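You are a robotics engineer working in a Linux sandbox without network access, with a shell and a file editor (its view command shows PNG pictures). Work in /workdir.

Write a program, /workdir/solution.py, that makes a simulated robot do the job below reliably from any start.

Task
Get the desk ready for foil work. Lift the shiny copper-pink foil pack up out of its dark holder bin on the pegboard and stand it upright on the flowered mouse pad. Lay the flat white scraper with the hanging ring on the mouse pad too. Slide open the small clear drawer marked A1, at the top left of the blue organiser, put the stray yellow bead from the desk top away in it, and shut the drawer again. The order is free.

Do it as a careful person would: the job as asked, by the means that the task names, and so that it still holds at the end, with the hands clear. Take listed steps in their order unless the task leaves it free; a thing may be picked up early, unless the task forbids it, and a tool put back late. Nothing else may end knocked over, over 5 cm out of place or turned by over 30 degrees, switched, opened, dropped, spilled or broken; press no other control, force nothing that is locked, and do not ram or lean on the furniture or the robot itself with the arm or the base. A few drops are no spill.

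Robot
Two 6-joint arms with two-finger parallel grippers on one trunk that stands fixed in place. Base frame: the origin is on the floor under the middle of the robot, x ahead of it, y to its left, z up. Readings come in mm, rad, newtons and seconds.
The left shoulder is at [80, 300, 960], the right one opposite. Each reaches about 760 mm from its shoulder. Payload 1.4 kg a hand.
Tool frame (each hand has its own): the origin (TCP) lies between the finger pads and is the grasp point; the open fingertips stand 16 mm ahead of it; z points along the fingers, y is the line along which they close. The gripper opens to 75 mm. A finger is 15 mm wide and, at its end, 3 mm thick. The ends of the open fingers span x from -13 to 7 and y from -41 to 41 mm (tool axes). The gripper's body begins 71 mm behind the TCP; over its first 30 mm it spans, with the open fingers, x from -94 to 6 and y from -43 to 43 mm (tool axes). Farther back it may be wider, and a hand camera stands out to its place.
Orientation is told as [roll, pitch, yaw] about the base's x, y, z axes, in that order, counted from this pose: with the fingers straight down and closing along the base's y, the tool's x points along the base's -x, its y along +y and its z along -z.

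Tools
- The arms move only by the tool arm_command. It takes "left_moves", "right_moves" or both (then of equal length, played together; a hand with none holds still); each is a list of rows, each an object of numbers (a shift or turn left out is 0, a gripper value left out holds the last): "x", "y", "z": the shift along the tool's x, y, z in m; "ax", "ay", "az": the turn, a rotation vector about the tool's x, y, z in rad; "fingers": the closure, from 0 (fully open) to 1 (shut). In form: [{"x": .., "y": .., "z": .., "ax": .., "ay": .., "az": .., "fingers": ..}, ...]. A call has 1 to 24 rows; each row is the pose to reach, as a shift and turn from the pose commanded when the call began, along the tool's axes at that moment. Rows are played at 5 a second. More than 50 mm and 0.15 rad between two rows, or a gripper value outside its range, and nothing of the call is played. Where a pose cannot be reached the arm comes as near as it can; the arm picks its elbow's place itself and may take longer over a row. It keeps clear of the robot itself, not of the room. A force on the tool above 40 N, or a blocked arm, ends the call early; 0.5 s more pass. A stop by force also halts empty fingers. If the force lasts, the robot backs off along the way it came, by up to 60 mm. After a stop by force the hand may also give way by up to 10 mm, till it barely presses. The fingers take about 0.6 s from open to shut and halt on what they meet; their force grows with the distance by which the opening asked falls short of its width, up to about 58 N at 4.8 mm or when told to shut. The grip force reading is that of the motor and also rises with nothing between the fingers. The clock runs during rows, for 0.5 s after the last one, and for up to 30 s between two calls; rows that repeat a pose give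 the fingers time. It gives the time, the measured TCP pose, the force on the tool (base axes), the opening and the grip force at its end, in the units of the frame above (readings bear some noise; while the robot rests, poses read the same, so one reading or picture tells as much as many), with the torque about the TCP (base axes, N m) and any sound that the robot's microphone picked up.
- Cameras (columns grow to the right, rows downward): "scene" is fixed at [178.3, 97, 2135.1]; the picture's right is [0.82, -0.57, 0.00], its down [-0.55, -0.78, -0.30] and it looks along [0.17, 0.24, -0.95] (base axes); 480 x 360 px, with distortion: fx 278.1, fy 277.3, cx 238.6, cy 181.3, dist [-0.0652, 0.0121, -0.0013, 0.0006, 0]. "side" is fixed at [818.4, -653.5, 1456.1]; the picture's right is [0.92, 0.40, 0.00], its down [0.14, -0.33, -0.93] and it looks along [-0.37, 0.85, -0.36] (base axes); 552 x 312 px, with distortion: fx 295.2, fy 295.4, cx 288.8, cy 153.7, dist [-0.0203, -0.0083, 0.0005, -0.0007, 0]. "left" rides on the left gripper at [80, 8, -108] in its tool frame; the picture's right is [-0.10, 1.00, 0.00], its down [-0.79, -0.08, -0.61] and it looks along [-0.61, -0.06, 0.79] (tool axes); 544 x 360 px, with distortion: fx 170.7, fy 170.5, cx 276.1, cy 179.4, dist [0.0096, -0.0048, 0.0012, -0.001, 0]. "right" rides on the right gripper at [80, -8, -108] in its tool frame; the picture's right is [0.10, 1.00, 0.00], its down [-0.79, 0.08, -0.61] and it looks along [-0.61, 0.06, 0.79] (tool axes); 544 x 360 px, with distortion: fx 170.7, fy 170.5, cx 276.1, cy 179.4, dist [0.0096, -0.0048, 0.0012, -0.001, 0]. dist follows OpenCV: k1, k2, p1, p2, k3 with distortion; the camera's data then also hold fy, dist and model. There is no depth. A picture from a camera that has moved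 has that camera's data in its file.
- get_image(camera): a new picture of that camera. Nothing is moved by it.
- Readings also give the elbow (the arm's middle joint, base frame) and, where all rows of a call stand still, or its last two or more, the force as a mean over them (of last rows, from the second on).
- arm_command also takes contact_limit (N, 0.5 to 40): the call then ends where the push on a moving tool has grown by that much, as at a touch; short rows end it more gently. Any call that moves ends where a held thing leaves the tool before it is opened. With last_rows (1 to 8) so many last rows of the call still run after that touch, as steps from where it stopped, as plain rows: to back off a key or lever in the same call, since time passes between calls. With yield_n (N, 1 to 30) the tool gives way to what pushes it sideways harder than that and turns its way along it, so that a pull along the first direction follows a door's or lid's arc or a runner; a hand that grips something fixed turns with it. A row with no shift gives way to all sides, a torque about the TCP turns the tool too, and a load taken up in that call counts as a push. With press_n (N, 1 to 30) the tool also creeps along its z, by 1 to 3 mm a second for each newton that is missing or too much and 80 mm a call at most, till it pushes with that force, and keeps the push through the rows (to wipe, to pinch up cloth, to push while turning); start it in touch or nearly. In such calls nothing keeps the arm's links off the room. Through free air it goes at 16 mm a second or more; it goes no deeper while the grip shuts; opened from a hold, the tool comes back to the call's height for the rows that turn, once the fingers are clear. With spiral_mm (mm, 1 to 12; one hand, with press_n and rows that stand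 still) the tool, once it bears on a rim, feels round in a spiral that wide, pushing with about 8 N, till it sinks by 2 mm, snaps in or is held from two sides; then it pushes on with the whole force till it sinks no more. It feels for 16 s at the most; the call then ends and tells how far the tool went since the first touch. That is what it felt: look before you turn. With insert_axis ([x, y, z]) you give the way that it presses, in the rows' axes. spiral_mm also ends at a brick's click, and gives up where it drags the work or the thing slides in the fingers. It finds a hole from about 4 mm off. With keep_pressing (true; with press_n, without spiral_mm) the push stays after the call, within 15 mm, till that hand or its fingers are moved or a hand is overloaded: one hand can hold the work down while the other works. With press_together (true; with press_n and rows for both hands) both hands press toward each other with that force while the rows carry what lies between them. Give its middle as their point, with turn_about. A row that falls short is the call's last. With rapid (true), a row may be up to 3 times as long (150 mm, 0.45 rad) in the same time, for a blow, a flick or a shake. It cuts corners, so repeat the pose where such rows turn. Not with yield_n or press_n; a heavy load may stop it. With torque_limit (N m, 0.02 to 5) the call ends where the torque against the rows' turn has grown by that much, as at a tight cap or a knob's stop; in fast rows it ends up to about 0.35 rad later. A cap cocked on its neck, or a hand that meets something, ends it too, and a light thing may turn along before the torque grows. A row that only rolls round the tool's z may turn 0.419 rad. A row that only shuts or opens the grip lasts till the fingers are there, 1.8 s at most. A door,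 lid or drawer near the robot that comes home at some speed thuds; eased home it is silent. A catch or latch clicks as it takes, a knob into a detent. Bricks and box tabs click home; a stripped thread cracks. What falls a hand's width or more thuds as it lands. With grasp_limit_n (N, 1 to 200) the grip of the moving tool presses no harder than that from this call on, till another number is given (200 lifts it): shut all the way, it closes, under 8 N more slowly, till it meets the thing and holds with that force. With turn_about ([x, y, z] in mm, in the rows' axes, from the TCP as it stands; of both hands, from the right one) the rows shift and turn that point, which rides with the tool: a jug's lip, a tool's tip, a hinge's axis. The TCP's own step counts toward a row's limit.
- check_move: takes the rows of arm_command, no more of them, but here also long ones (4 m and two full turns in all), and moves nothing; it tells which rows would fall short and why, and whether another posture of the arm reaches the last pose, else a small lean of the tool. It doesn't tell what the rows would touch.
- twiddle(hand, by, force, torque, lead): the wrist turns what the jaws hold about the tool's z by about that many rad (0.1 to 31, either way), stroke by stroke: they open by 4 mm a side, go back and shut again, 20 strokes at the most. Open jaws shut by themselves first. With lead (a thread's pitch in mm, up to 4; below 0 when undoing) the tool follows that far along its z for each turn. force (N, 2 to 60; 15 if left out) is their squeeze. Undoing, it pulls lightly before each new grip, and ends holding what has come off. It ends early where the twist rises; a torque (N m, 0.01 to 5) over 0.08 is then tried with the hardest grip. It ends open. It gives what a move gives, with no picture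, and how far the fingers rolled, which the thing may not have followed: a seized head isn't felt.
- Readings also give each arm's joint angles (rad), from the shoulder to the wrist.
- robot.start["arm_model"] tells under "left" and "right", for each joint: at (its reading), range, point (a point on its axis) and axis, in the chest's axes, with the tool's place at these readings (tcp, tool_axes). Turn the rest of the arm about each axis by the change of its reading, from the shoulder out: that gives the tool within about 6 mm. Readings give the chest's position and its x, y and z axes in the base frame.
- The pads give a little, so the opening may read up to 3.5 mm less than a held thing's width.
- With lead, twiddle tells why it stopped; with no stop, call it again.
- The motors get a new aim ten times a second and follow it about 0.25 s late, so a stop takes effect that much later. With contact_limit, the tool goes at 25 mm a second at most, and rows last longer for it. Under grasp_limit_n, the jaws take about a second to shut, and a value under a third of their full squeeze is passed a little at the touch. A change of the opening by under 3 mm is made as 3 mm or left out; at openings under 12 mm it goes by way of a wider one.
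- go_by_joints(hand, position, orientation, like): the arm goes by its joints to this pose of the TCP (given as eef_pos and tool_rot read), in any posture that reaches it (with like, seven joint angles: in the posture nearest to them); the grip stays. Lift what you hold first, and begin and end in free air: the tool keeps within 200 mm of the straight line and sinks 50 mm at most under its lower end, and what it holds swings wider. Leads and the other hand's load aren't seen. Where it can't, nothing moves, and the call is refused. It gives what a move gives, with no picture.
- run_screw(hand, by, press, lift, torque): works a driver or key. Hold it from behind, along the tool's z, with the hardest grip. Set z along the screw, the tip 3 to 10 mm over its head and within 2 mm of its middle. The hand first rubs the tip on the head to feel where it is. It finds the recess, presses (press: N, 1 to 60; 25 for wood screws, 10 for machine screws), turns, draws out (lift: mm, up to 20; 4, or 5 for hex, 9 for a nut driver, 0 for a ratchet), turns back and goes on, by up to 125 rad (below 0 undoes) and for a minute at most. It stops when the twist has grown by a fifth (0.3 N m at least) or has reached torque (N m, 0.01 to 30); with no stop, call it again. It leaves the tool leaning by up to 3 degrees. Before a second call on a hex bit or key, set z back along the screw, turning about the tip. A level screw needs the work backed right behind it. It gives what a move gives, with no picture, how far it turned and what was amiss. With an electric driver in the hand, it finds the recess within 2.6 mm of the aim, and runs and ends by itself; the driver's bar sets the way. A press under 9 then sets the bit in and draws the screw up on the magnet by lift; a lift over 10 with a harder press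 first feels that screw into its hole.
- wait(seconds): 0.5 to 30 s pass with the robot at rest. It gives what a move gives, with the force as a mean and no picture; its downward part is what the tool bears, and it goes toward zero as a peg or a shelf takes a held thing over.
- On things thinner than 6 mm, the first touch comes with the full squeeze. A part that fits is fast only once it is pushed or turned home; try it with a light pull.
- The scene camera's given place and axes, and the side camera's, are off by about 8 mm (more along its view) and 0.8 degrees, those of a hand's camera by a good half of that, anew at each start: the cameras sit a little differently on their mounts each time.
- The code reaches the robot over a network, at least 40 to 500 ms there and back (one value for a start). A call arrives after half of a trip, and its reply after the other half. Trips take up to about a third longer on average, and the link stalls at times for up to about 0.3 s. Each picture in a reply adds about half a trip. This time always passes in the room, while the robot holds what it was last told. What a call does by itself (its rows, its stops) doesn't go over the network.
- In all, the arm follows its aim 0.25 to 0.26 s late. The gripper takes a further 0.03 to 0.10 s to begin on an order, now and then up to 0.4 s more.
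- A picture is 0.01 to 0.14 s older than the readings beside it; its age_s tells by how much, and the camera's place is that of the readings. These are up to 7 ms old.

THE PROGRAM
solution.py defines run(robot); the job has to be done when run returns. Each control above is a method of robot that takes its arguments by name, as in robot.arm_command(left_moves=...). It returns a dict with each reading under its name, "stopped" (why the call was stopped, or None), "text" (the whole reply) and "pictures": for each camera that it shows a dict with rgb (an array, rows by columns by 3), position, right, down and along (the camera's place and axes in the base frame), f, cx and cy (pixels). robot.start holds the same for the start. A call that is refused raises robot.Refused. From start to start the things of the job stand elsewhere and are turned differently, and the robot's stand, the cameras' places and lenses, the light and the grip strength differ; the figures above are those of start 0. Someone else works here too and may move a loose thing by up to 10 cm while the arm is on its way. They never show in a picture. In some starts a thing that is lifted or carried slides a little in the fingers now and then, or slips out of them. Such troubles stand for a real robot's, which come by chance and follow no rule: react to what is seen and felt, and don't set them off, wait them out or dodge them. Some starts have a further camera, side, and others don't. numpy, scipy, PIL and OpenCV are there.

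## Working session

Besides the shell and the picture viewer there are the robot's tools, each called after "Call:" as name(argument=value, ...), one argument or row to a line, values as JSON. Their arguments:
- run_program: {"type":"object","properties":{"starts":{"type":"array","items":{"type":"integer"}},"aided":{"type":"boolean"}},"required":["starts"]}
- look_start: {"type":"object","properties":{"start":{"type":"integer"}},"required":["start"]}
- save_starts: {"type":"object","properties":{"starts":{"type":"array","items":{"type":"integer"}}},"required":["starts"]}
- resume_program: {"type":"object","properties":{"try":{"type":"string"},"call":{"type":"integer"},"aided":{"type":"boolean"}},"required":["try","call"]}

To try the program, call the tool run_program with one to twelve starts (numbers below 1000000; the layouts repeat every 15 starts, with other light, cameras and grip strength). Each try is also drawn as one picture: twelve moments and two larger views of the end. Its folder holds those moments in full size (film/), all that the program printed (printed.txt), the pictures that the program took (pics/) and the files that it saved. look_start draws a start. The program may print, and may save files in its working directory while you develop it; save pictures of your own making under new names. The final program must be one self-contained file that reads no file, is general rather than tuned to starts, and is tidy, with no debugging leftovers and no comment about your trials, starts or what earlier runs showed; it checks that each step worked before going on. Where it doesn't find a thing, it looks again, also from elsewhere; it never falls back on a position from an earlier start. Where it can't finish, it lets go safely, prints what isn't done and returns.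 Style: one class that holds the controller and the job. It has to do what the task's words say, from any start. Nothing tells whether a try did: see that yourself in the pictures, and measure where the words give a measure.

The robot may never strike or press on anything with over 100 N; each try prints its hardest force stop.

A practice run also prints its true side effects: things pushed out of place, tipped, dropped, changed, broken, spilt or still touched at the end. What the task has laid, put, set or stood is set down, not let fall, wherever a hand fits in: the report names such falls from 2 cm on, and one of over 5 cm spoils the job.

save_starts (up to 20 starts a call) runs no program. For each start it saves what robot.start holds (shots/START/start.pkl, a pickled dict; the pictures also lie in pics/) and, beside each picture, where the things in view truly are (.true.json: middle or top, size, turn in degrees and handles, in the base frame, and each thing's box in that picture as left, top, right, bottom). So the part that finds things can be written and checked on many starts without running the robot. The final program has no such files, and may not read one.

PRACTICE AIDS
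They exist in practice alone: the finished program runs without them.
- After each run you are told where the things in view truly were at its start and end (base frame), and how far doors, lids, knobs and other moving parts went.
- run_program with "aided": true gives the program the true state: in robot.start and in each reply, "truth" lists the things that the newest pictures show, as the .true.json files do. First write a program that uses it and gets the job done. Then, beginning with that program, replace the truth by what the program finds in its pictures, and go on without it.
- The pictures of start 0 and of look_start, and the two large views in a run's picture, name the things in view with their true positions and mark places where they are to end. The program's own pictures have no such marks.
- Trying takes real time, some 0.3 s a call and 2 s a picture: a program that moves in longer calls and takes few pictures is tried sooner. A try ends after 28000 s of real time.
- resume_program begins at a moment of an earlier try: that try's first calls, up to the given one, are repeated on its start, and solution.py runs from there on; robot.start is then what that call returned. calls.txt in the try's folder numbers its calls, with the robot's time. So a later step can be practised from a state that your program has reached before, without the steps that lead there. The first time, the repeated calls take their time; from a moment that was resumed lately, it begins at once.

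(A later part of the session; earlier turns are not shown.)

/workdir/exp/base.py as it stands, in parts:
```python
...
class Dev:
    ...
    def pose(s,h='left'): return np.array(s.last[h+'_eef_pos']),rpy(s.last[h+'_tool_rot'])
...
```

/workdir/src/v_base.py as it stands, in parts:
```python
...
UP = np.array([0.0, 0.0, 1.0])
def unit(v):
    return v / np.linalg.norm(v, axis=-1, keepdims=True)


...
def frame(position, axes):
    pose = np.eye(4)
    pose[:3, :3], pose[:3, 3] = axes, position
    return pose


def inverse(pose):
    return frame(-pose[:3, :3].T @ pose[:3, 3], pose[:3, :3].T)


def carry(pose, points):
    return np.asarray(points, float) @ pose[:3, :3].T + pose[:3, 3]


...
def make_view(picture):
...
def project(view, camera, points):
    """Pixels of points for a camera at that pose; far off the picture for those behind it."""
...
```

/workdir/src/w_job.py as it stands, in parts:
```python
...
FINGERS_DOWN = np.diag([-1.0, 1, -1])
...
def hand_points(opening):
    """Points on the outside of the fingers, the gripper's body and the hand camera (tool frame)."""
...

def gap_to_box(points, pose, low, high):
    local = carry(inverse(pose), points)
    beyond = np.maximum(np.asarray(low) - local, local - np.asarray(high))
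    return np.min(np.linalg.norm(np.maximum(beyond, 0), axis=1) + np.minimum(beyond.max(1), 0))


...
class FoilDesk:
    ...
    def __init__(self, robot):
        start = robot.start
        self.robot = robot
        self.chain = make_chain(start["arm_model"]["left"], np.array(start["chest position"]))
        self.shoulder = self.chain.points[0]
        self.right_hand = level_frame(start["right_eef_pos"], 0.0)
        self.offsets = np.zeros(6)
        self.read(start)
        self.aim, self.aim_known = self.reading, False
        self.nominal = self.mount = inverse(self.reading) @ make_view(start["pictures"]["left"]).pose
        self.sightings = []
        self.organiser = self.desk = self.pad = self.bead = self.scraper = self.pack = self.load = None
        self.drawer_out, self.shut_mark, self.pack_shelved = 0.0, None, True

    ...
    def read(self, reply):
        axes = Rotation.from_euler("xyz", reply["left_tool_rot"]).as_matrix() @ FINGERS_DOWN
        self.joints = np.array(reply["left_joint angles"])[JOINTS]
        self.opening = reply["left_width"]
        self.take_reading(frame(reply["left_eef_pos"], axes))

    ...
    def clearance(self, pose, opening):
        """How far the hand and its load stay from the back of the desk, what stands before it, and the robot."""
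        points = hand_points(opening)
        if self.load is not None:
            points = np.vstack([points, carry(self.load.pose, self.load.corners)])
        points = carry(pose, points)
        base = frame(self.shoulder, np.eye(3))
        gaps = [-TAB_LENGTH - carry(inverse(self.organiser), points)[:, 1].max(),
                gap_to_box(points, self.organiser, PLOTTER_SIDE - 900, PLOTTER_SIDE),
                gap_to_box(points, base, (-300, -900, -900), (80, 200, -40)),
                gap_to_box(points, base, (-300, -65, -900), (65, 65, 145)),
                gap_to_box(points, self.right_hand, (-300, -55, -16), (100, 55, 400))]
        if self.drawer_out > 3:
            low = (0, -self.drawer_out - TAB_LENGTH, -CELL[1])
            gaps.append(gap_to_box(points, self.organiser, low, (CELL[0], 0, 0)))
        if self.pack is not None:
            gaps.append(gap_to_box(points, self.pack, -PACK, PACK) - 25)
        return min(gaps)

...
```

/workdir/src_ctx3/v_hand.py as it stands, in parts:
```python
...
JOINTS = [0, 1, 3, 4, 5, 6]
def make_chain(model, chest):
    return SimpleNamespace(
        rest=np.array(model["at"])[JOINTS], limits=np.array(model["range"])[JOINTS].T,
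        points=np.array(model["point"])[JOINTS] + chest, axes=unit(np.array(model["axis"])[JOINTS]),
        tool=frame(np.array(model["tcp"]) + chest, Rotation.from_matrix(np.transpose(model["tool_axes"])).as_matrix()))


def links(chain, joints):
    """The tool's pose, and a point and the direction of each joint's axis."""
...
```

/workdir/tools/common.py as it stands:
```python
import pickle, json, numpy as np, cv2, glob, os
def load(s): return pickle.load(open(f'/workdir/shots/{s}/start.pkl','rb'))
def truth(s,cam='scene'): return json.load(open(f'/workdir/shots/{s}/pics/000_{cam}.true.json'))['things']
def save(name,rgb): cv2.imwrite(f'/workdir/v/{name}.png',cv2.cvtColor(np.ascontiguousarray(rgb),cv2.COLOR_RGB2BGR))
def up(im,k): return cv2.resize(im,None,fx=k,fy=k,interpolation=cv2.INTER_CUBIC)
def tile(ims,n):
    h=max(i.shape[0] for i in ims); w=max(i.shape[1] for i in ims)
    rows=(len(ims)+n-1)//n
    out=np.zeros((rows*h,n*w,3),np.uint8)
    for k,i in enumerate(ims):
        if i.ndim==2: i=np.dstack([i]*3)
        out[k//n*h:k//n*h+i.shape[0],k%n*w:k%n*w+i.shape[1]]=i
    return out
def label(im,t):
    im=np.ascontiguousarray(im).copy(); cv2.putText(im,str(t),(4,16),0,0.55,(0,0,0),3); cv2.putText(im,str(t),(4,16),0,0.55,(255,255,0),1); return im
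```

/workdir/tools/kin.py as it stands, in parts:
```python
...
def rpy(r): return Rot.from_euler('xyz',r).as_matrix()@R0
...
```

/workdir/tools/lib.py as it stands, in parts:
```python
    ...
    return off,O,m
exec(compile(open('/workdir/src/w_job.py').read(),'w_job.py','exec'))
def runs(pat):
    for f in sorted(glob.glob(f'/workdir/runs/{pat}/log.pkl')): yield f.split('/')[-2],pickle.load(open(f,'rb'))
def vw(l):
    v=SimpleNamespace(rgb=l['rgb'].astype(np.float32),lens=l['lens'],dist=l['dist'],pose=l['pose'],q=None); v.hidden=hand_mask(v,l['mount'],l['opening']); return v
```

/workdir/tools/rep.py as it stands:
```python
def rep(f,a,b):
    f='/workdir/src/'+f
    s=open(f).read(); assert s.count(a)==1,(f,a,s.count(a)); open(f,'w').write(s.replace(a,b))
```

Call:
run_program(
  starts=[8,0,5,12,1],
  aided=true,
)

```text
start 8: the program ran to its end; ended at 101 s after 97 calls; force stops 0; side effects: none; picture: runs/019_start8/film.png
truly, at the start (base frame, mm): foil flake pack middle [320.0, 658.0, 1244.0], turned -45.0 degrees; mouse pad middle [460.0, -26.0, 736.0], turned 154.0 degrees; scraper middle [362.0, 220.0, 739.0], turned -45.0 degrees; bead organiser drawer middle [589.0, 283.0, 907.0], slid to 0.0 (shut 0.0, open 101.0); chunky bead middle [249.0, 71.0, 743.0], turned 7.0 degrees; spray glue can middle [615.0, -325.0, 870.0], turned -45.0 degrees; two-way radio volume knob middle [444.0, 499.0, 883.0], turned to 0.0 degrees (shut 0.0, open 120.0); two-way radio middle [484.0, 453.0, 872.0], turned -49.0 degrees; two-way radio middle [533.0, 396.0, 872.0], turned -49.0 degrees; two-way radio middle [435.0, 509.0, 872.0], turned -49.0 degrees; two-way radio talk button middle [417.0, 530.0, 837.0], slid to -0.0 (shut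 0.0, open 3.0); two-way radio volume knob middle [395.0, 556.0, 883.0], turned to 0.0 degrees (shut 0.0, open 120.0); radio charger middle [460.0, 481.0, 757.0], turned -49.0 degrees; hand cream tube middle [554.0, 260.0, 1000.0], turned -61.0 degrees; bead organiser drawer middle [589.0, 283.0, 858.0], slid to 0.0 (shut 0.0, open 101.0); sealed snap tub middle [661.0, -400.0, 834.0], turned -48.0 degrees
truly, at the end (base frame, mm): foil flake pack middle [320.0, 658.0, 1244.0], turned -45.0 degrees; mouse pad middle [460.0, -26.0, 736.0], turned 154.0 degrees; scraper middle [362.0, 220.0, 739.0], turned -45.0 degrees; bead organiser drawer middle [599.0, 288.0, 907.0], slid to 0.0 (shut 0.0, open 101.0); spray glue can middle [615.0, -325.0, 870.0], turned -45.0 degrees; bead organiser drawer middle [599.0, 288.0, 809.0], slid to 0.0 (shut 0.0, open 101.0); two-way radio middle [533.0, 396.0, 872.0], turned -49.0 degrees; bead organiser drawer middle [599.0, 288.0, 760.0], slid to 0.0 (shut 0.0, open 101.0); bead tube middle [614.0, 217.0, 808.0], turned 26.0 degrees; bead organiser drawer middle [599.0, 288.0, 858.0], slid to 0.0 (shut 0.0, open 101.0); two-way radio middle [484.0, 453.0, 872.0], turned -49.0 degrees; bead organiser drawer middle [634.0, 220.0, 809.0], slid to 0.0 (shut 0.0, open 101.0); bead organiser drawer middle [634.0, 220.0, 760.0], slid to 0.0 (shut 0.0, open 101.0); bead organiser drawer middle [634.0, 220.0, 858.0], slid to 0.0 (shut 0.0, open 101.0); two-way radio talk button middle [466.0, 474.0, 837.0], slid to -0.0 (shut 0.0, open 3.0); sealed snap tub middle [661.0, -400.0, 834.0], turned -48.0 degrees
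truly, parts that move: bead organiser drawer slides from 0 (shut) to 101 (open) mm: 0 at the start, 0 to 0 on the way, 0 at the end; two-way radio volume knob turns from 0 (shut) to 120 (open) degrees: 0 at the start, 0 to 0 on the way, 0 at the end; two-way radio talk button slides from 0 (shut) to 3 (open) mm: -0 at the start, -0 to -0 on the way, -0 at the end; two-way radio volume knob turns from 0 (shut) to 120 (open) degrees: 0 at the start, 0 to 0 on the way, 0 at the end; two-way radio volume knob turns from 0 (shut) to 120 (open) degrees: 0 at the start, 0 to 0 on the way, 0 at the end; two-way radio volume knob turns from 0 (shut) to 120 (open) degrees: 0 at the start, 0 to 0 on the way, 0 at the end; two-way radio volume knob turns from 0 (shut) to 120 (open) degrees: 0 at the start, 0 to 0 on the way, 0 at the end
o
    self.play(aims[1:] + aims[-1:], **options)
    ~~~~~~~~~^^^^^^^^^^^^^^^^^^^^^^^^^^^^^^^^^
  File "solution.py", line 1557, in play
    super().play(aims, opening, **o); ok = True
    ~~~~~~~~~~~~^^^^^^^^^^^^^^^^^^^^
  File "solution.py", line 885, in play
    require(not stopped, "the arm was stopped on its way")
    ~~~~~~~^^^^^^^^^^^^^^^^^^^^^^^^^^^^^^^^^^^^^^^^^^^^^^^
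  File "solution.py", line 806, in require
    raise RuntimeError(trouble)
RuntimeError: the arm was stopped on its way

start 0: the program ran to its end; ended at 357 s after 333 calls; force stops 0; side effects: none; picture: runs/019_start0/film.png
truly, at the start (base frame, mm): foil flake pack middle [391.0, 658.0, 1244.0], turned -45.0 degrees; mouse pad middle [480.0, -21.0, 736.0], turned -152.0 degrees; scraper middle [432.0, 220.0, 739.0], turned -45.0 degrees; bead organiser drawer middle [660.0, 283.0, 907.0], slid to 0.0 (shut 0.0, open 101.0); chunky bead middle [354.0, 99.0, 743.0], turned -147.0 degrees; bead organiser top row first drawer top [661.0, 284.0, 897.0], turned -61.0 degrees; two-way radio middle [555.0, 453.0, 872.0], turned -49.0 degrees; two-way radio volume knob middle [515.0, 499.0, 883.0], turned to 0.0 degrees (shut 0.0, open 120.0); two-way radio middle [604.0, 396.0, 872.0], turned -49.0 degrees; two-way radio middle [506.0, 509.0, 872.0], turned -49.0 degrees; two-way radio talk button middle [488.0, 530.0, 837.0], slid to -0.0 (shut 0.0, open 3.0); hand cream tube middle [624.0, 260.0, 1000.0], turned -61.0 degrees; radio charger middle [530.0, 481.0, 757.0], turned -49.0 degrees; two-way radio volume knob middle [465.0, 556.0, 883.0], turned to 0.0 degrees (shut 0.0, open 120.0); bead organiser drawer middle [660.0, 283.0, 858.0], slid to 0.0 (shut 0.0, open 101.0); bead organiser drawer middle [660.0, 283.0, 809.0], slid to 0.0 (shut 0.0, open 101.0)
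truly, at the end (base frame, mm): foil flake pack middle [516.0, -30.0, 803.0], turned -127.0 degrees; mouse pad middle [480.0, -21.0, 736.0], turned -152.0 degrees; scraper middle [418.0, -58.0, 742.0], turned -153.0 degrees; bead organiser drawer middle [660.0, 283.0, 907.0], slid to 0.0 (shut 0.0, open 101.0); chunky bead middle [654.0, 281.0, 907.0], turned -72.0 degrees; bead organiser top row first drawer top [661.0, 284.0, 897.0], turned -61.0 degrees; spray glue can middle [686.0, -325.0, 870.0], turned -45.0 degrees; hand cream tube middle [624.0, 260.0, 1000.0], turned -61.0 degrees; sealed snap tub middle [732.0, -400.0, 834.0], turned -48.0 degrees; two-way radio middle [555.0, 453.0, 872.0], turned -49.0 degrees; two-way radio middle [604.0, 396.0, 872.0], turned -49.0 degrees; sealed snap tub middle [732.0, -400.0, 768.0], turned -43.0 degrees; two-way radio middle [506.0, 509.0, 872.0], turned -49.0 degrees; bead organiser drawer middle [660.0, 283.0, 858.0], slid to 0.0 (shut 0.0, open 101.0); bead organiser drawer middle [660.0, 283.0, 809.0], slid to 0.0 (shut 0.0, open 101.0); bead organiser drawer middle [697.0, 216.0, 907.0], slid to 0.0 (shut 0.0, open 101.0)
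truly, parts that move: bead organiser drawer slides from 0 (shut) to 101 (open) mm: 0 at the start, 0 to 87.2 on the way, 0 at the end; two-way radio volume knob turns from 0 (shut) to 120 (open) degrees: 0 at the start, 0 to 0 on the way, 0 at the end; two-way radio talk button slides from 0 (shut) to 3 (open) mm: -0 at the start, -0 to -0 on the way, -0 at the end; two-way radio volume knob turns from 0 (shut) to 120 (open) degrees: 0 at the start, 0 to 0 on the way, 0 at the end; two-way radio volume knob turns from 0 (shut) to 120 (open) degrees: 0 at the start, 0 to 0 on the way, 0 at the end; two-way radio volume knob turns from 0 (shut) to 120 (open) degrees: 0 at the start, 0 to 0 on the way, 0 at the end; vinyl plotter go button slides from 0 (shut) to 3 (open) mm: -0 at the start, -0 to -0 on the way, -0 at the end; two-way radio volume knob turns from 0 (shut) to 120 (open) degrees: 0 at the start, 0 to 0 on the way, 0 at the end
relocated [('scraper', [432.0, 223.0, 739.0]), ('chunky bead', [408.0, 153.0, 743.0])]
The desk is ready.

start 5: the program ran to its end; ended at 439 s after 396 calls; force stops 0; side effects: none; picture: runs/019_start5/film.png
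truly, at the start (base frame, mm): foil flake pack middle [462.0, 658.0, 1244.0], turned -45.0 degrees; mouse pad middle [608.0, -133.0, 736.0], turned 124.0 degrees; scraper middle [503.0, 220.0, 739.0], turned -45.0 degrees; bead organiser drawer middle [731.0, 283.0, 907.0], slid to 0.0 (shut 0.0, open 101.0); chunky bead middle [461.0, 52.0, 743.0], turned -146.0 degrees; bead organiser top row first drawer top [732.0, 284.0, 897.0], turned -61.0 degrees; two-way radio volume knob middle [585.0, 499.0, 883.0], turned to 0.0 degrees (shut 0.0, open 120.0); two-way radio middle [625.0, 453.0, 872.0], turned -49.0 degrees; two-way radio middle [577.0, 509.0, 872.0], turned -49.0 degrees; two-way radio talk button middle [558.0, 530.0, 837.0], slid to -0.0 (shut 0.0, open 3.0); two-way radio volume knob middle [536.0, 556.0, 883.0], turned to 0.0 degrees (shut 0.0, open 120.0); two-way radio middle [675.0, 396.0, 872.0], turned -49.0 degrees; radio charger middle [601.0, 481.0, 757.0], turned -49.0 degrees; two-way radio middle [528.0, 565.0, 872.0], turned -49.0 degrees; two-way radio talk button middle [509.0, 586.0, 837.0], slid to -0.0 (shut 0.0, open 3.0); hand cream tube middle [695.0, 260.0, 1000.0], turned -61.0 degrees
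truly, at the end (base frame, mm): foil flake pack middle [648.0, -146.0, 803.0], turned -127.0 degrees; mouse pad middle [608.0, -133.0, 736.0], turned 124.0 degrees; scraper middle [552.0, -134.0, 742.0], turned -146.0 degrees; bead organiser drawer middle [731.0, 283.0, 907.0], slid to 0.0 (shut 0.0, open 101.0); chunky bead middle [720.0, 281.0, 907.0], turned -80.0 degrees; bead organiser top row first drawer top [732.0, 284.0, 897.0], turned -61.0 degrees; spray glue can middle [757.0, -325.0, 870.0], turned -45.0 degrees; hand cream tube middle [695.0, 260.0, 1000.0], turned -61.0 degrees; two-way radio middle [577.0, 509.0, 872.0], turned -49.0 degrees; sealed snap tub middle [803.0, -400.0, 834.0], turned -48.0 degrees; two-way radio middle [625.0, 453.0, 872.0], turned -49.0 degrees; two-way radio middle [528.0, 565.0, 872.0], turned -49.0 degrees; sealed snap tub middle [803.0, -400.0, 768.0], turned -43.0 degrees; two-way radio middle [675.0, 396.0, 872.0], turned -49.0 degrees; bead organiser drawer middle [731.0, 283.0, 858.0], slid to 0.0 (shut 0.0, open 101.0); radio charger middle [601.0, 481.0, 757.0], turned -49.0 degrees
truly, parts that move: bead organiser drawer slides from 0 (shut) to 101 (open) mm: 0 at the start, 0 to 85 on the way, 0 at the end; two-way radio volume knob turns from 0 (shut) to 120 (open) degrees: 0 at the start, 0 to 0 on the way, 0 at the end; two-way radio talk button slides from 0 (shut) to 3 (open) mm: -0 at the start, -0 to -0 on the way, -0 at the end; two-way radio volume knob turns from 0 (shut) to 120 (open) degrees: 0 at the start, 0 to 0 on the way, 0 at the end; vinyl plotter go button slides from 0 (shut) to 3 (open) mm: -0 at the start, -0 to -0 on the way, -0 at the end; two-way radio volume knob turns from 0 (shut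) to 120 (open) degrees: 0 at the start, 0 to 0 on the way, 0 at the end; vinyl plotter load button slides from 0 (shut) to 3 (open) mm: -0 at the start, -0 to -0 on the way, -0 at the end; two-way radio volume knob turns from 0 (shut) to 120 (open) degrees: 0 at the start, 0 to 0 on the way, 0 at the end
relocated [('scraper', [576.0, 238.0, 739.0]), ('chunky bead', [551.0, 83.0, 743.0])]
The desk is ready.

start 12: the program ran to its end; ended at 371 s after 338 calls; force stops 0; side effects: none; picture: runs/019_start12/film.png
truly, at the start (base frame, mm): foil flake pack middle [462.0, 658.0, 1244.0], turned -45.0 degrees; mouse pad middle [523.0, 26.0, 736.0], turned -123.0 degrees; scraper middle [503.0, 220.0, 739.0], turned -45.0 degrees; bead organiser drawer middle [731.0, 283.0, 907.0], slid to 0.0 (shut 0.0, open 101.0); chunky bead middle [371.0, 91.0, 743.0], turned -154.0 degrees; bead organiser top row first drawer top [732.0, 284.0, 897.0], turned -61.0 degrees; two-way radio volume knob middle [585.0, 499.0, 883.0], turned to 0.0 degrees (shut 0.0, open 120.0); two-way radio middle [625.0, 453.0, 872.0], turned -49.0 degrees; two-way radio middle [577.0, 509.0, 872.0], turned -49.0 degrees; two-way radio talk button middle [558.0, 530.0, 837.0], slid to -0.0 (shut 0.0, open 3.0); two-way radio volume knob middle [536.0, 556.0, 883.0], turned to 0.0 degrees (shut 0.0, open 120.0); two-way radio middle [675.0, 396.0, 872.0], turned -49.0 degrees; radio charger middle [601.0, 481.0, 757.0], turned -49.0 degrees; two-way radio middle [528.0, 565.0, 872.0], turned -49.0 degrees; two-way radio talk button middle [509.0, 586.0, 837.0], slid to -0.0 (shut 0.0, open 3.0); hand cream tube middle [695.0, 260.0, 1000.0], turned -61.0 degrees
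truly, at the end (base frame, mm): foil flake pack middle [560.0, 31.0, 803.0], turned -118.0 degrees; mouse pad middle [522.0, 25.0, 736.0], turned -123.0 degrees; scraper middle [487.0, -38.0, 742.0], turned -123.0 degrees; bead organiser drawer middle [731.0, 283.0, 907.0], slid to 0.0 (shut 0.0, open 101.0); chunky bead middle [729.0, 279.0, 907.0], turned -106.0 degrees; bead organiser top row first drawer top [732.0, 284.0, 897.0], turned -61.0 degrees; spray glue can middle [757.0, -325.0, 870.0], turned -45.0 degrees; hand cream tube middle [695.0, 260.0, 1000.0], turned -61.0 degrees; two-way radio volume knob middle [585.0, 499.0, 883.0], turned to 0.0 degrees (shut 0.0, open 120.0); two-way radio volume knob middle [536.0, 556.0, 883.0], turned to 0.0 degrees (shut 0.0, open 120.0); sealed snap tub middle [803.0, -400.0, 834.0], turned -48.0 degrees; two-way radio middle [577.0, 509.0, 872.0], turned -49.0 degrees; two-way radio middle [625.0, 453.0, 872.0], turned -49.0 degrees; sealed snap tub middle [803.0, -400.0, 768.0], turned -43.0 degrees; two-way radio middle [528.0, 565.0, 872.0], turned -49.0 degrees; two-way radio middle [675.0, 396.0, 872.0], turned -49.0 degrees
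truly, parts that move: bead organiser drawer slides from 0 (shut) to 101 (open) mm: 0 at the start, 0 to 87.8 on the way, 0 at the end; two-way radio volume knob turns from 0 (shut) to 120 (open) degrees: 0 at the start, 0 to 0 on the way, 0 at the end; two-way radio talk button slides from 0 (shut) to 3 (open) mm: -0 at the start, -0 to -0 on the way, -0 at the end; two-way radio volume knob turns from 0 (shut) to 120 (open) degrees: 0 at the start, 0 to 0 on the way, 0 at the end; vinyl plotter go button slides from 0 (shut) to 3 (open) mm: -0 at the start, -0 to -0 on the way, -0 at the end; two-way radio volume knob turns from 0 (shut) to 120 (open) degrees: 0 at the start, 0 to 0 on the way, 0 at the end; vinyl plotter load button slides from 0 (shut) to 3 (open) mm: -0 at the start, -0 to -0 on the way, -0 at the end; two-way radio volume knob turns from 0 (shut) to 120 (open) degrees: 0 at the start, 0 to 0 on the way, 0 at the end
relocated [('scraper', [503.0, 220.0, 739.0]), ('chunky bead', [445.0, 51.0, 746.0])]
The desk is ready.

start 1: the program ran to its end; ended at 111 s after 82 calls; force stops 1, the hardest at 49 N; side effects: chunky bead is still touched; picture: runs/019_start1/film.png
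truly, at the start (base frame, mm): foil flake pack middle [391.0, 729.0, 1244.0], turned -45.0 degrees; mouse pad middle [500.0, -30.0, 736.0], turned -107.0 degrees; scraper middle [432.0, 291.0, 739.0], turned -45.0 degrees; bead organiser drawer middle [660.0, 354.0, 907.0], slid to 0.0 (shut 0.0, open 101.0); chunky bead middle [303.0, 199.0, 743.0], turned 138.0 degrees; hand cream tube middle [624.0, 331.0, 1000.0], turned -61.0 degrees; bead organiser drawer middle [660.0, 354.0, 858.0], slid to 0.0 (shut 0.0, open 101.0); two-way radio volume knob middle [563.0, 514.0, 883.0], turned to 0.0 degrees (shut 0.0, open 120.0); two-way radio middle [604.0, 467.0, 872.0], turned -49.0 degrees; bead organiser drawer middle [660.0, 354.0, 809.0], slid to 0.0 (shut 0.0, open 101.0); two-way radio middle [555.0, 524.0, 872.0], turned -49.0 degrees; two-way radio talk button middle [536.0, 545.0, 837.0], slid to -0.0 (shut 0.0, open 3.0); spray glue can middle [686.0, -255.0, 870.0], turned -45.0 degrees; two-way radio volume knob middle [515.0, 570.0, 883.0], turned to 0.0 degrees (shut 0.0, open 120.0); bead organiser drawer middle [660.0, 354.0, 760.0], slid to 0.0 (shut 0.0, open 101.0); bead organiser drawer middle [697.0, 287.0, 907.0], slid to 0.0 (shut 0.0, open 101.0)
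truly, at the end (base frame, mm): foil flake pack middle [391.0, 729.0, 1244.0], turned -45.0 degrees; mouse pad middle [500.0, -30.0, 736.0], turned -107.0 degrees; scraper middle [432.0, 291.0, 739.0], turned -45.0 degrees; bead organiser drawer middle [660.0, 354.0, 907.0], slid to 0.0 (shut 0.0, open 101.0); chunky bead middle [215.0, 237.0, 744.0], turned 69.0 degrees; spray glue can middle [686.0, -255.0, 870.0], turned -45.0 degrees; sealed snap tub middle [732.0, -329.0, 834.0], turned -48.0 degrees; sealed snap tub middle [732.0, -329.0, 768.0], turned -43.0 degrees; folder cup middle [803.0, -166.0, 785.0], turned -45.0 degrees; paper folder middle [802.0, -143.0, 809.0], turned -38.0 degrees; radio charger middle [530.0, 552.0, 757.0], turned -49.0 degrees; two-way radio middle [555.0, 524.0, 872.0], turned -49.0 degrees
truly, parts that move: bead organiser drawer slides from 0 (shut) to 101 (open) mm: 0 at the start, 0 to 0 on the way, 0 at the end; two-way radio volume knob turns from 0 (shut) to 120 (open) degrees: 0 at the start, 0 to 0 on the way, 0 at the end; two-way radio talk button slides from 0 (shut) to 3 (open) mm: -0 at the start, -0 to -0 on the way, -0 at the end; two-way radio volume knob turns from 0 (shut) to 120 (open) degrees: 0 at the start, 0 to 0 on the way, 0 at the end; two-way radio volume knob turns from 0 (shut) to 120 (open) degrees: 0 at the start, 0 to 0 on the way, 0 at the end; two-way radio volume knob turns from 0 (shut) to 120 (open) degrees: 0 at the start, 0 to 0 on the way, 0 at the end
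ride / 2))
    ~~~~~~~~~^^^^^^^^^^^^^^^^^^^^^^^^^^^^^^^^^^^^^^^^^^^^^^^^^^^^^^^^^^^^^^^^^^^^^^^
  File "solution.py", line 1557, in play
    super().play(aims, opening, **o); ok = True
    ~~~~~~~~~~~~^^^^^^^^^^^^^^^^^^^^
  File "solution.py", line 885, in play
    require(not stopped, "the arm was stopped on its way")
    ~~~~~~~^^^^^^^^^^^^^^^^^^^^^^^^^^^^^^^^^^^^^^^^^^^^^^^
  File "solution.py", line 806, in require
    raise RuntimeError(trouble)
RuntimeError: the arm was stopped on its way
```

```bash
cd /workdir && grep -v '^  ' runs/019_start8/trace.txt | grep -v check_move | head -60 | cut -c1-250; grep -c check_move runs/019_start8/trace.txt; echo; grep -v '^  ' runs/019_start1/trace.txt | grep -v check_move | tail -9 | cut -c1-420
```

```text
#1 by joints [307.2 298.4 885. ] [307.3, 298.2, 885.0] 0.8
#3 t3 calibrate:1056 at [320.  229.6 999.1] [10. 44.] lag [ 0.1 -0.4  0.1] F [0.1, 0.6, 0.6] w 75.0 0.1  
#4 LOOK 0 take_view:1046<calibrate:1057
#6 t5 calibrate:1056 at [279.5 170.3 979.6] [-0. 54.] lag [-0.5  0.3  0.6] F [1.1, -1.5, 1.9] w 75.0 0.1  
#7 LOOK 1 take_view:1046<calibrate:1057
#9 t7 calibrate:1056 at [ 309.6  260.7 1036.5] [-20.  50.] lag [-0.4  0.7 -2.5] F [-0.6, -1.4, -1.9] w 75.0 0.1  
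#10 LOOK 2 take_view:1046<calibrate:1057
#12 t10 calibrate:1056 at [ 308.5  200.5 1026.8] [35. 54.] lag [-1.5  0.5 -2.2] F [-0.2, 4.6, -3.3] w 75.0 0.1  
#13 LOOK 3 take_view:1046<calibrate:1057
#15 t13 calibrate:1067 at [388.1 100.6 927.9] [ 4. 35.] lag [-3.4  2.1 -0.5] F [-2.8, 0.5, 1.1] w 75.0 0.1  
#16 LOOK 4 take_view:1046<calibrate:1068
#18 t15 calibrate:1067 at [446.9  81.5 894. ] [-12.  51.] lag [ 1.1 -0.6  5.7] F [-0.3, -0.1, 2.1] w 75.0 0.1  
#19 LOOK 5 take_view:1046<calibrate:1068
#21 t17 calibrate:1067 at [413.3 165.9 901.6] [13. 80.] lag [ 1.3 -0.2  3.3] F [0.1, 0.8, 2.9] w 75.0 0.1  
#22 LOOK 6 take_view:1046<calibrate:1068
#24 t21 calibrate:1067 at [412.  165.5 900.1] [57. 45.] lag [ 0.  -0.6  1.8] F [-0.4, -1.8, 3.6] w 75.0 0.1  
#25 LOOK 7 take_view:1046<calibrate:1068
#27 t26 calibrate:1067 at [365.6 187.5 917.6] [11. 56.] lag [-1.   0.3 -0.7] F [-0.6, 3.2, 1.5] w 75.0 0.1  
#28 LOOK 8 take_view:1046<calibrate:1068
#30 t28 calibrate:1067 at [382.5 176.3 924.8] [28. 45.] lag [-1.4  0.2 -3.5] F [0.9, -1.1, -1.5] w 75.0 0.1  
#31 LOOK 9 take_view:1046<calibrate:1068
#33 t32 survey:1131 at [300.9 235.5 968.4] [-15.  20.] lag [-0.5  0.2 -4.3] F [0.5, -1.4, -2.2] w 75.0 0.1  
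#34 LOOK 10 survey:1132
#36 t36 search:1093<search_desk:1101 at [225.7  98.5 907. ] [-50.  11.] lag [ 0.8 -1.3  4.3] F [-0.8, 0.3, 2.7] w 75.0 0.2  
#37 LOOK 11 search:1094<search_desk:1101
#38 t38 hover:1159<pick:1172 at [225.8  98.6 907. ] [-50.  10.] lag [ 0.9 -1.2  4.3] F [-0.8, -0.5, 1.8] w 75.0 0.1  
#41 t40 hover:1161<pick:1172 at [247.2  70.8 803.9] [-75.  16.] lag [ 1.1 -1.9  4. ] F [-0.1, -0.8, 1.9] w 75.0 0.1  
#42 LOOK 12 hover:1162<pick:1172
#45 t41 pick:1174<relocate:1610 at [246.6  71.4 778.9] [-76.  15.] lag [-0.4 -0.5  2.9] F [-0.4, -0.2, 1.3] w 46.9 0.0  
#45 t41 pick:1175<relocate:1610 settle 0 err [-0.4 -0.5  2.9] lead [ 0.4  0.5 -2.9] F [-0.4, -0.2, 1.3] w 46.9
#55 t53 pick:1176<relocate:1610 FEEL 1.9 err [ 0.2 -0.3  1.9] lead [ -0.8   1.5 -10.5] F [-1.5, 3.2, 11.2] gap/lead 23.0/3 18.6/3 15.3/3 11.2/2 9.2/3 6.2/3 3.1/3 2.3/5 2.1/8 1.9/11
#56 LOOK 13 pick:1178<relocate:1610
#57 t54 ease_off:944<pick:1182 at [247.2  71.6 752.4] [-76.  15.] lag [ 0.9 -1.5  3.2] F [-0.6, 0.7, 3.9] w 46.9 0.5  
#58 t55 ease_off:947<pick:1182 at [247.3  71.7 752.6] [-76.  15.] lag [ 1.  -1.4  1.4] F [-0.3, -0.1, -0.1] w 46.9 0.1  
#59 t56 ease_off:947<pick:1182 at [247.2  71.6 752.7] [-76.  15.] lag [ 0.9 -1.5 -0.5] F [0.4, 0.9, -1.6] w 46.9 0.2  
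#60 t57 ease_off:947<pick:1182 at [246.8  72.2 753. ] [-76.  15.] lag [ 0.5 -0.9 -2.2] F [1.2, -1.0, -2.6] w 46.9 0.1  
#61 t58 ease_off:947<pick:1182 at [245.4  74.4 754.3] [-76.  14.] lag [-0.9  1.3 -3. ] F [0.4, -0.5, -2.4] w 46.9 0.0  
#62 t58 ease_off:947<pick:1182 at [244.9  74.6 755.2] [-76.  14.] lag [-1.4  1.5 -4.1] F [-0.7, -1.0, -3.0] w 46.9 0.1  
#62 t58 pick:1183<relocate:1610 settle 0 err [-0.4 -0.9  0.8] lead [ 1.4 -1.5  4.1] F [-0.7, -1.0, -3.0] w 46.9
#63 t61 grip:1190<pick:1184 at [245.1  74.4 756.8] [-76.  14.] lag [-1.3  1.3 -2.5] F [1.1, -0.7, -0.5] w 19.9 25.2  
#64 t63 pick:1185<relocate:1610 at [242.9  76.6 802.9] [-76.  14.] lag [-2.1  2.1 -3.9] F [1.1, -1.8, -2.7] w 19.9 24.7  
#67 t64 set_down:1197<relocate:1623 at [206.3 121.5 810. ] [-75.   0.] lag [ 0.8 -1.5 -0.4] F [3.2, -2.0, -0.8] w 19.9 24.9  
#67 t64 set_down:1198<relocate:1623 settle 0 err [ 0.7 -1.5  4.5] lead [-0.8  1.5  0.4] F [3.2, -2.0, -0.8] w 19.9
#85 t86 set_down:1199<relocate:1623 FEEL -0.9 err [-0.3  2.9 -0.8] lead [  0.1  -1.5 -20.3] F [-1.3, 1.4, 22.6] gap/lead 48.8/3 39.8/3 30.3/2 24.3/3 19.8/2 18.0/3 13.8/2 10.9/2 7.9/2 4.9/2 3.4/4 3.2/6 3.0/9 2.7/12 -0.3/12 -0.4/15 -0.5/18 -0.8/20
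#86 t87 set_down:1201<relocate:1623 at [205.2 125.6 755.3] [-75.  -1.] lag [-0.2  1.2 12.9] F [0.5, -1.9, 14.0] w 19.6 24.2  
#87 t89 release:958<set_down:1202 at [207.5 124.3 750.7] [-76.  -1.] lag [ 2.2 -0.1  8.4] F [-0.2, -0.5, 10.6] w 45.4 0.0  
#88 t91 relocate:1623 at [206.7 127.2 807.9] [-75.  -1.] lag [-0.8  2.8 -2.9] F [0.2, 0.6, -2.6] w 45.6 0.0  
RELOCATED bead (205, 125)
#90 t94 search:1093<search_desk:1101 at [327.7 231.2 902.2] [-15.  10.] lag [-1.5 -0.5 -2.5] F [-1.9, -1.1, -2.1] w 45.6 0.2  
#91 LOOK 14 search:1094<search_desk:1101
#92 t96 hover:1159<pick:1172 at [327.4 231.3 902.5] [-15.  10.] lag [-1.8 -0.4 -2.2] F [-1.8, -0.5, -1.9] w 74.5 0.2  
#94 t99 hover:1161<pick:1172 at [357.1 219.8 817.3] [ 43. -14.] lag [-0.9 -5.7 16.2] F [-10.9, -3.1, 5.9] w 74.5 0.0  
#95 LOOK 15 hover:1162<pick:1172
#97 t101 pick:1174<relocate:1620 at [359.6 219.5 797.6] [ 43. -14.] lag [0. 0. 0.] F [2.6, 0.1, -2.3] w 45.6 0.1 STOP stopped in row 2 (left hand): the arm was blocked; the commanded pose is now the measured one 
Traceback (most recent call last):
RuntimeError: the arm was stopped on its way

0

#60 t75 pick:1183<relocate:1610 settle 0 err [-0.  -0.5  1. ] lead [-0.8  0.8  1.4] F [1.6, 0.7, -1.7] w 47.0
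#61 t78 grip:1190<pick:1184 at [327.3 288.3 750.6] [-2. 14.] lag [-1.5 -0.7 -1.3] F [1.1, -0.9, -0.8] w 19.7 23.0  
#62 t80 pick:1185<relocate:1610 at [322.7 288.  796. ] [-3. 13.] lag [-4.5 -0.3 -4.4] F [-0.2, 1.4, -1.5] w 19.7 22.8  
#65 t85 set_down:1197<relocate:1623 at [226.9 243.1 806.7] [-69.  14.] lag [2.4 1.6 0.7] F [3.1, 0.1, 0.0] w 19.7 23.2  
#66 t86 set_down:1198<relocate:1623 settle 1 err [-0.4 -0.2  2. ] lead [-1.5 -1.1 -1.5] F [4.7, 0.7, -1.2] w 19.7
#82 t111 set_down:1199<relocate:1623 at [221.7 242.5 748.9] [-69.  13.] lag [0. 0. 0.] F [-0.6, -0.3, 5.5] w 19.7 22.2 STOP stopped in row 3 (left hand): the force on the tool passed its limit at 49 N (the readings are from after the stop); the commanded pose is now the measured one 
Traceback (most recent call last):
RuntimeError: the arm was stopped on its way
```

View /workdir/runs/019_start8/film.png

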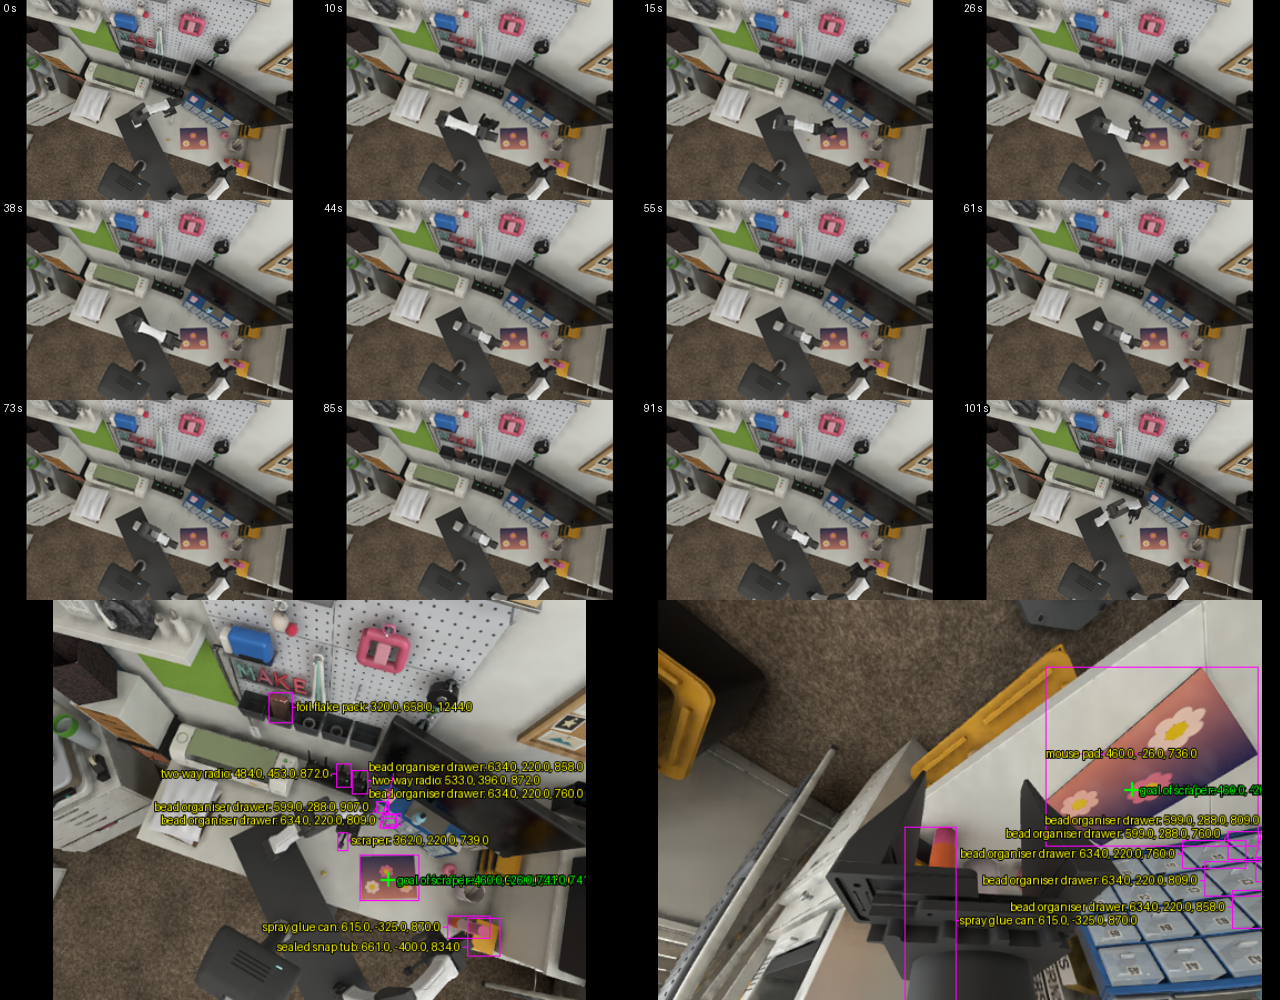

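```bash
cd /workdir/tools && ls ../runs/019_start8/film ../runs/019_start8/pics | head -40; cat > j4.py <<'E'
from lib import *
L=dict(runs('019_start8'))['019_start8']
l=L[15]; O=l['state']['organiser']
p=carry(inverse(O),carry(l['tool'],hand_points(75)))
i=np.argsort(-p[:,1])[:6]; print(np.c_[hand_points(75)[i],p[i]])
print('tool in O',carry(inverse(O),l['tool'][:3,3]))
# right gripper as seen in the side camera and from the left camera
d=load(0); T=frame(d['right_eef_pos'],rpy(d['right_tool_rot']))
ims=[]
v=make_view(d['pictures']['side'])
for hnd in ('right','left'):
    T=frame(d[hnd+'_eef_pos'],rpy(d[hnd+'_tool_rot']))
    px=project(v,v.pose,carry(T,hand_points(75)*[1,-1 if hnd=='right' else 1,1])); c=px.mean(0).astype(int); r=60 if hnd=='right' else 40
    x0,y0=max(c[0]-r,0),max(c[1]-r,0); k=600//(2*r)
    im=up(v.rgb[y0:y0+2*r,x0:x0+2*r].astype(np.uint8),k); im=np.ascontiguousarray(im)
    for q in px: cv2.circle(im,tuple(((q-[x0,y0]+0.5)*k).astype(int)),2,(255,0,0),-1)
    ims.append(cv2.resize(im,(600,600)))
for name,k in (('018_start209',17),('018_start209',19)):
    l=dict(runs(name))[name][k]; v=vw(l); T=frame([397,-299,885],FINGERS_DOWN)
    px=project(v,v.pose,carry(T,hand_points(75)*[1,-1,1])); c=px.mean(0).astype(int); r=75
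    x0,y0=max(c[0]-r,0),min(max(c[1]-r,0),360-2*r); k=4
    im=np.ascontiguousarray(up(l['rgb'][y0:y0+2*r,x0:x0+2*r],k))
    for q in px: cv2.circle(im,tuple(((q-[x0,y0]+0.5)*k).astype(int)),2,(255,0,0),-1)
    ims.append(cv2.resize(im[::-1,::-1],(600,600)))
save('a',tile(ims,2))
E
python j4.py
```

```text
../runs/019_start8/film:
00_0s.png
01_10s.png
02_15s.png
03_26s.png
04_38s.png
05_44s.png
06_55s.png
07_61s.png
08_73s.png
09_85s.png
10_91s.png
11_101s.png

../runs/019_start8/pics:
000_left.json
000_left.png
000_right.json
000_right.png
000_scene.json
000_scene.png
000_side.json
000_side.png
004_left.json
004_left.png
008_left.json
008_left.png
011_left.json
011_left.png
015_left.json
015_left.png
018_left.json
018_left.png
021_left.json
021_left.png
025_left.json
025_left.png
029_left.json
029_left.png
032_left.json
[[ -85.   -40.  -200.   -12.2  -29.2   53.4]
 [ -94.   -50.  -105.     2.5  -39.8  -40.8]
 [ -85.   -40.  -150.    -8.5  -40.5    4.8]
 [ -94.   -50.   -68.     5.3  -48.2  -76.8]
 [ -85.    40.  -200.   -89.8  -48.7   51.9]
 [ -94.     0.  -105.   -46.   -52.   -41.8]]
tool in O [ -16.2 -164.4 -121.4]
```

View /workdir/v/a.png

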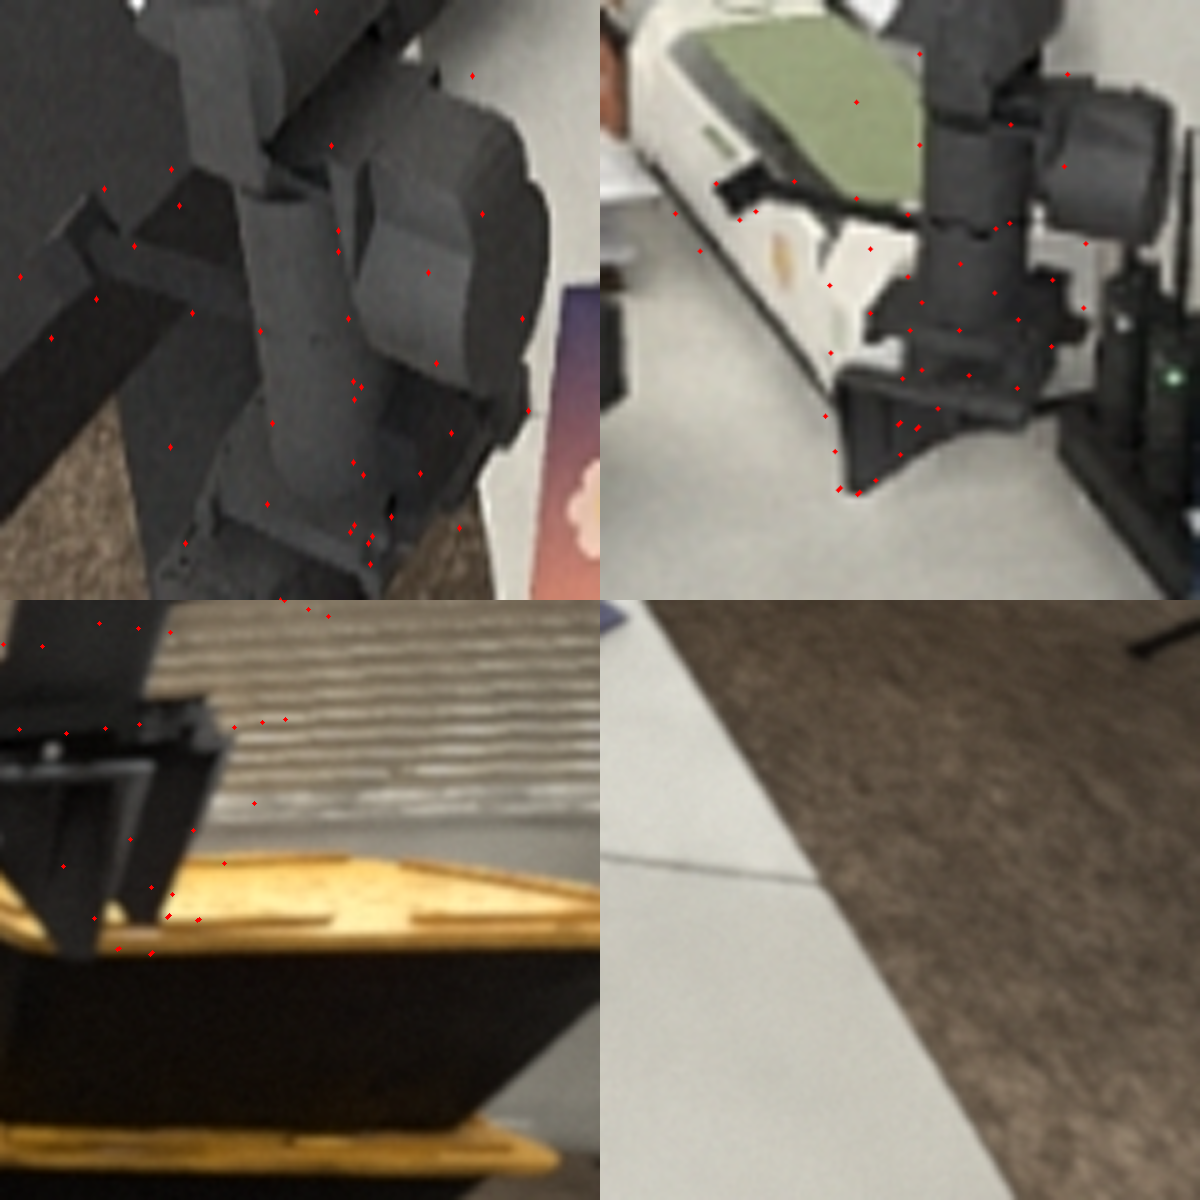

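```bash
cd /workdir/tools && python - <<'E'
from lib import *
d=load(0); ch=make_chain(d['arm_model']['left'],np.array(d['chest position']))
q=np.array(d['left_joint angles'])[JOINTS]; T,p,a=links(ch,q)
print(carry(inverse(T),p)); print(np.round(a@T[:3,:3],2))
from rep import rep
rep('w_job.py','''def gap_to_box(''','''def wrist_motor(pose, shoulder):
    """Points on the far end of the motor that sticks out of the wrist, in the upright plane of the arm."""
    wrist = carry(pose, WRIST)
    side = unit(np.cross(UP, wrist - shoulder))
    out = unit(np.cross(pose[:3, 2], side))
    return wrist + 102 * out + 33 * np.array([side, -side, np.cross(out, side), np.cross(side, out)])


def gap_to_box(''')
rep('w_job.py','''        points = carry(pose, points)
        base =''','''        points = np.vstack([carry(pose, points), wrist_motor(pose, self.shoulder)])
        base =''')
rep('w_job.py','''        self.opening = reply["left_width"]
''','''        self.opening, self.force = reply["left_width"], np.array(reply["left_contact_force"])
''')
E
grep -h 'FEEL' ../runs/01[5-9]*/trace.txt | grep -v shut_drawer | sed -E 's/.* F \[[^,]*,[^,]*, ([^]]*)\].*/\1/' | sort -n | awk '{a[NR]=$1} END{print NR,a[1],a[int(NR/2)],a[int(NR*0.9)],a[NR]}'
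grep -h 'FEEL' ../runs/01[4-9]*/trace.txt | grep shut_drawer | sed -E 's/.* F \[([^,]*),.*/\1/' | sort -n | tr '\n' ' '
```

```text
[[ 338.2   -1.2  -36.3]
 [ 318.    -1.3  -77.1]
 [ 197.7   -1.9 -312.1]
 [ -44.    -0.3 -240.3]
 [ -83.6    0.2 -166.4]
 [ -44.     0.  -131. ]]
[[ 0.  0.  1.]
 [ 0.  1. -0.]
 [ 0.  1. -0.]
 [ 0.  1. -0.]
 [-1.  0.  0.]
 [ 0. -0. -1.]]
107 2.2 5.6 9.5 22.6
-16.6 -15.9 -15.6 -15.6 -15.0 -14.5 -14.0 -13.8 -13.4 -13.2 -13.1 -12.9 -12.8 -12.8 -12.7 -12.7 -12.4 -12.2 -12.1 -11.6 -11.6 -11.4 -11.4 -11.4 -11.3 -11.2 -11.1 -11.0 -10.9 -10.4 -9.4 -9.2 -8.8 -7.6 
```

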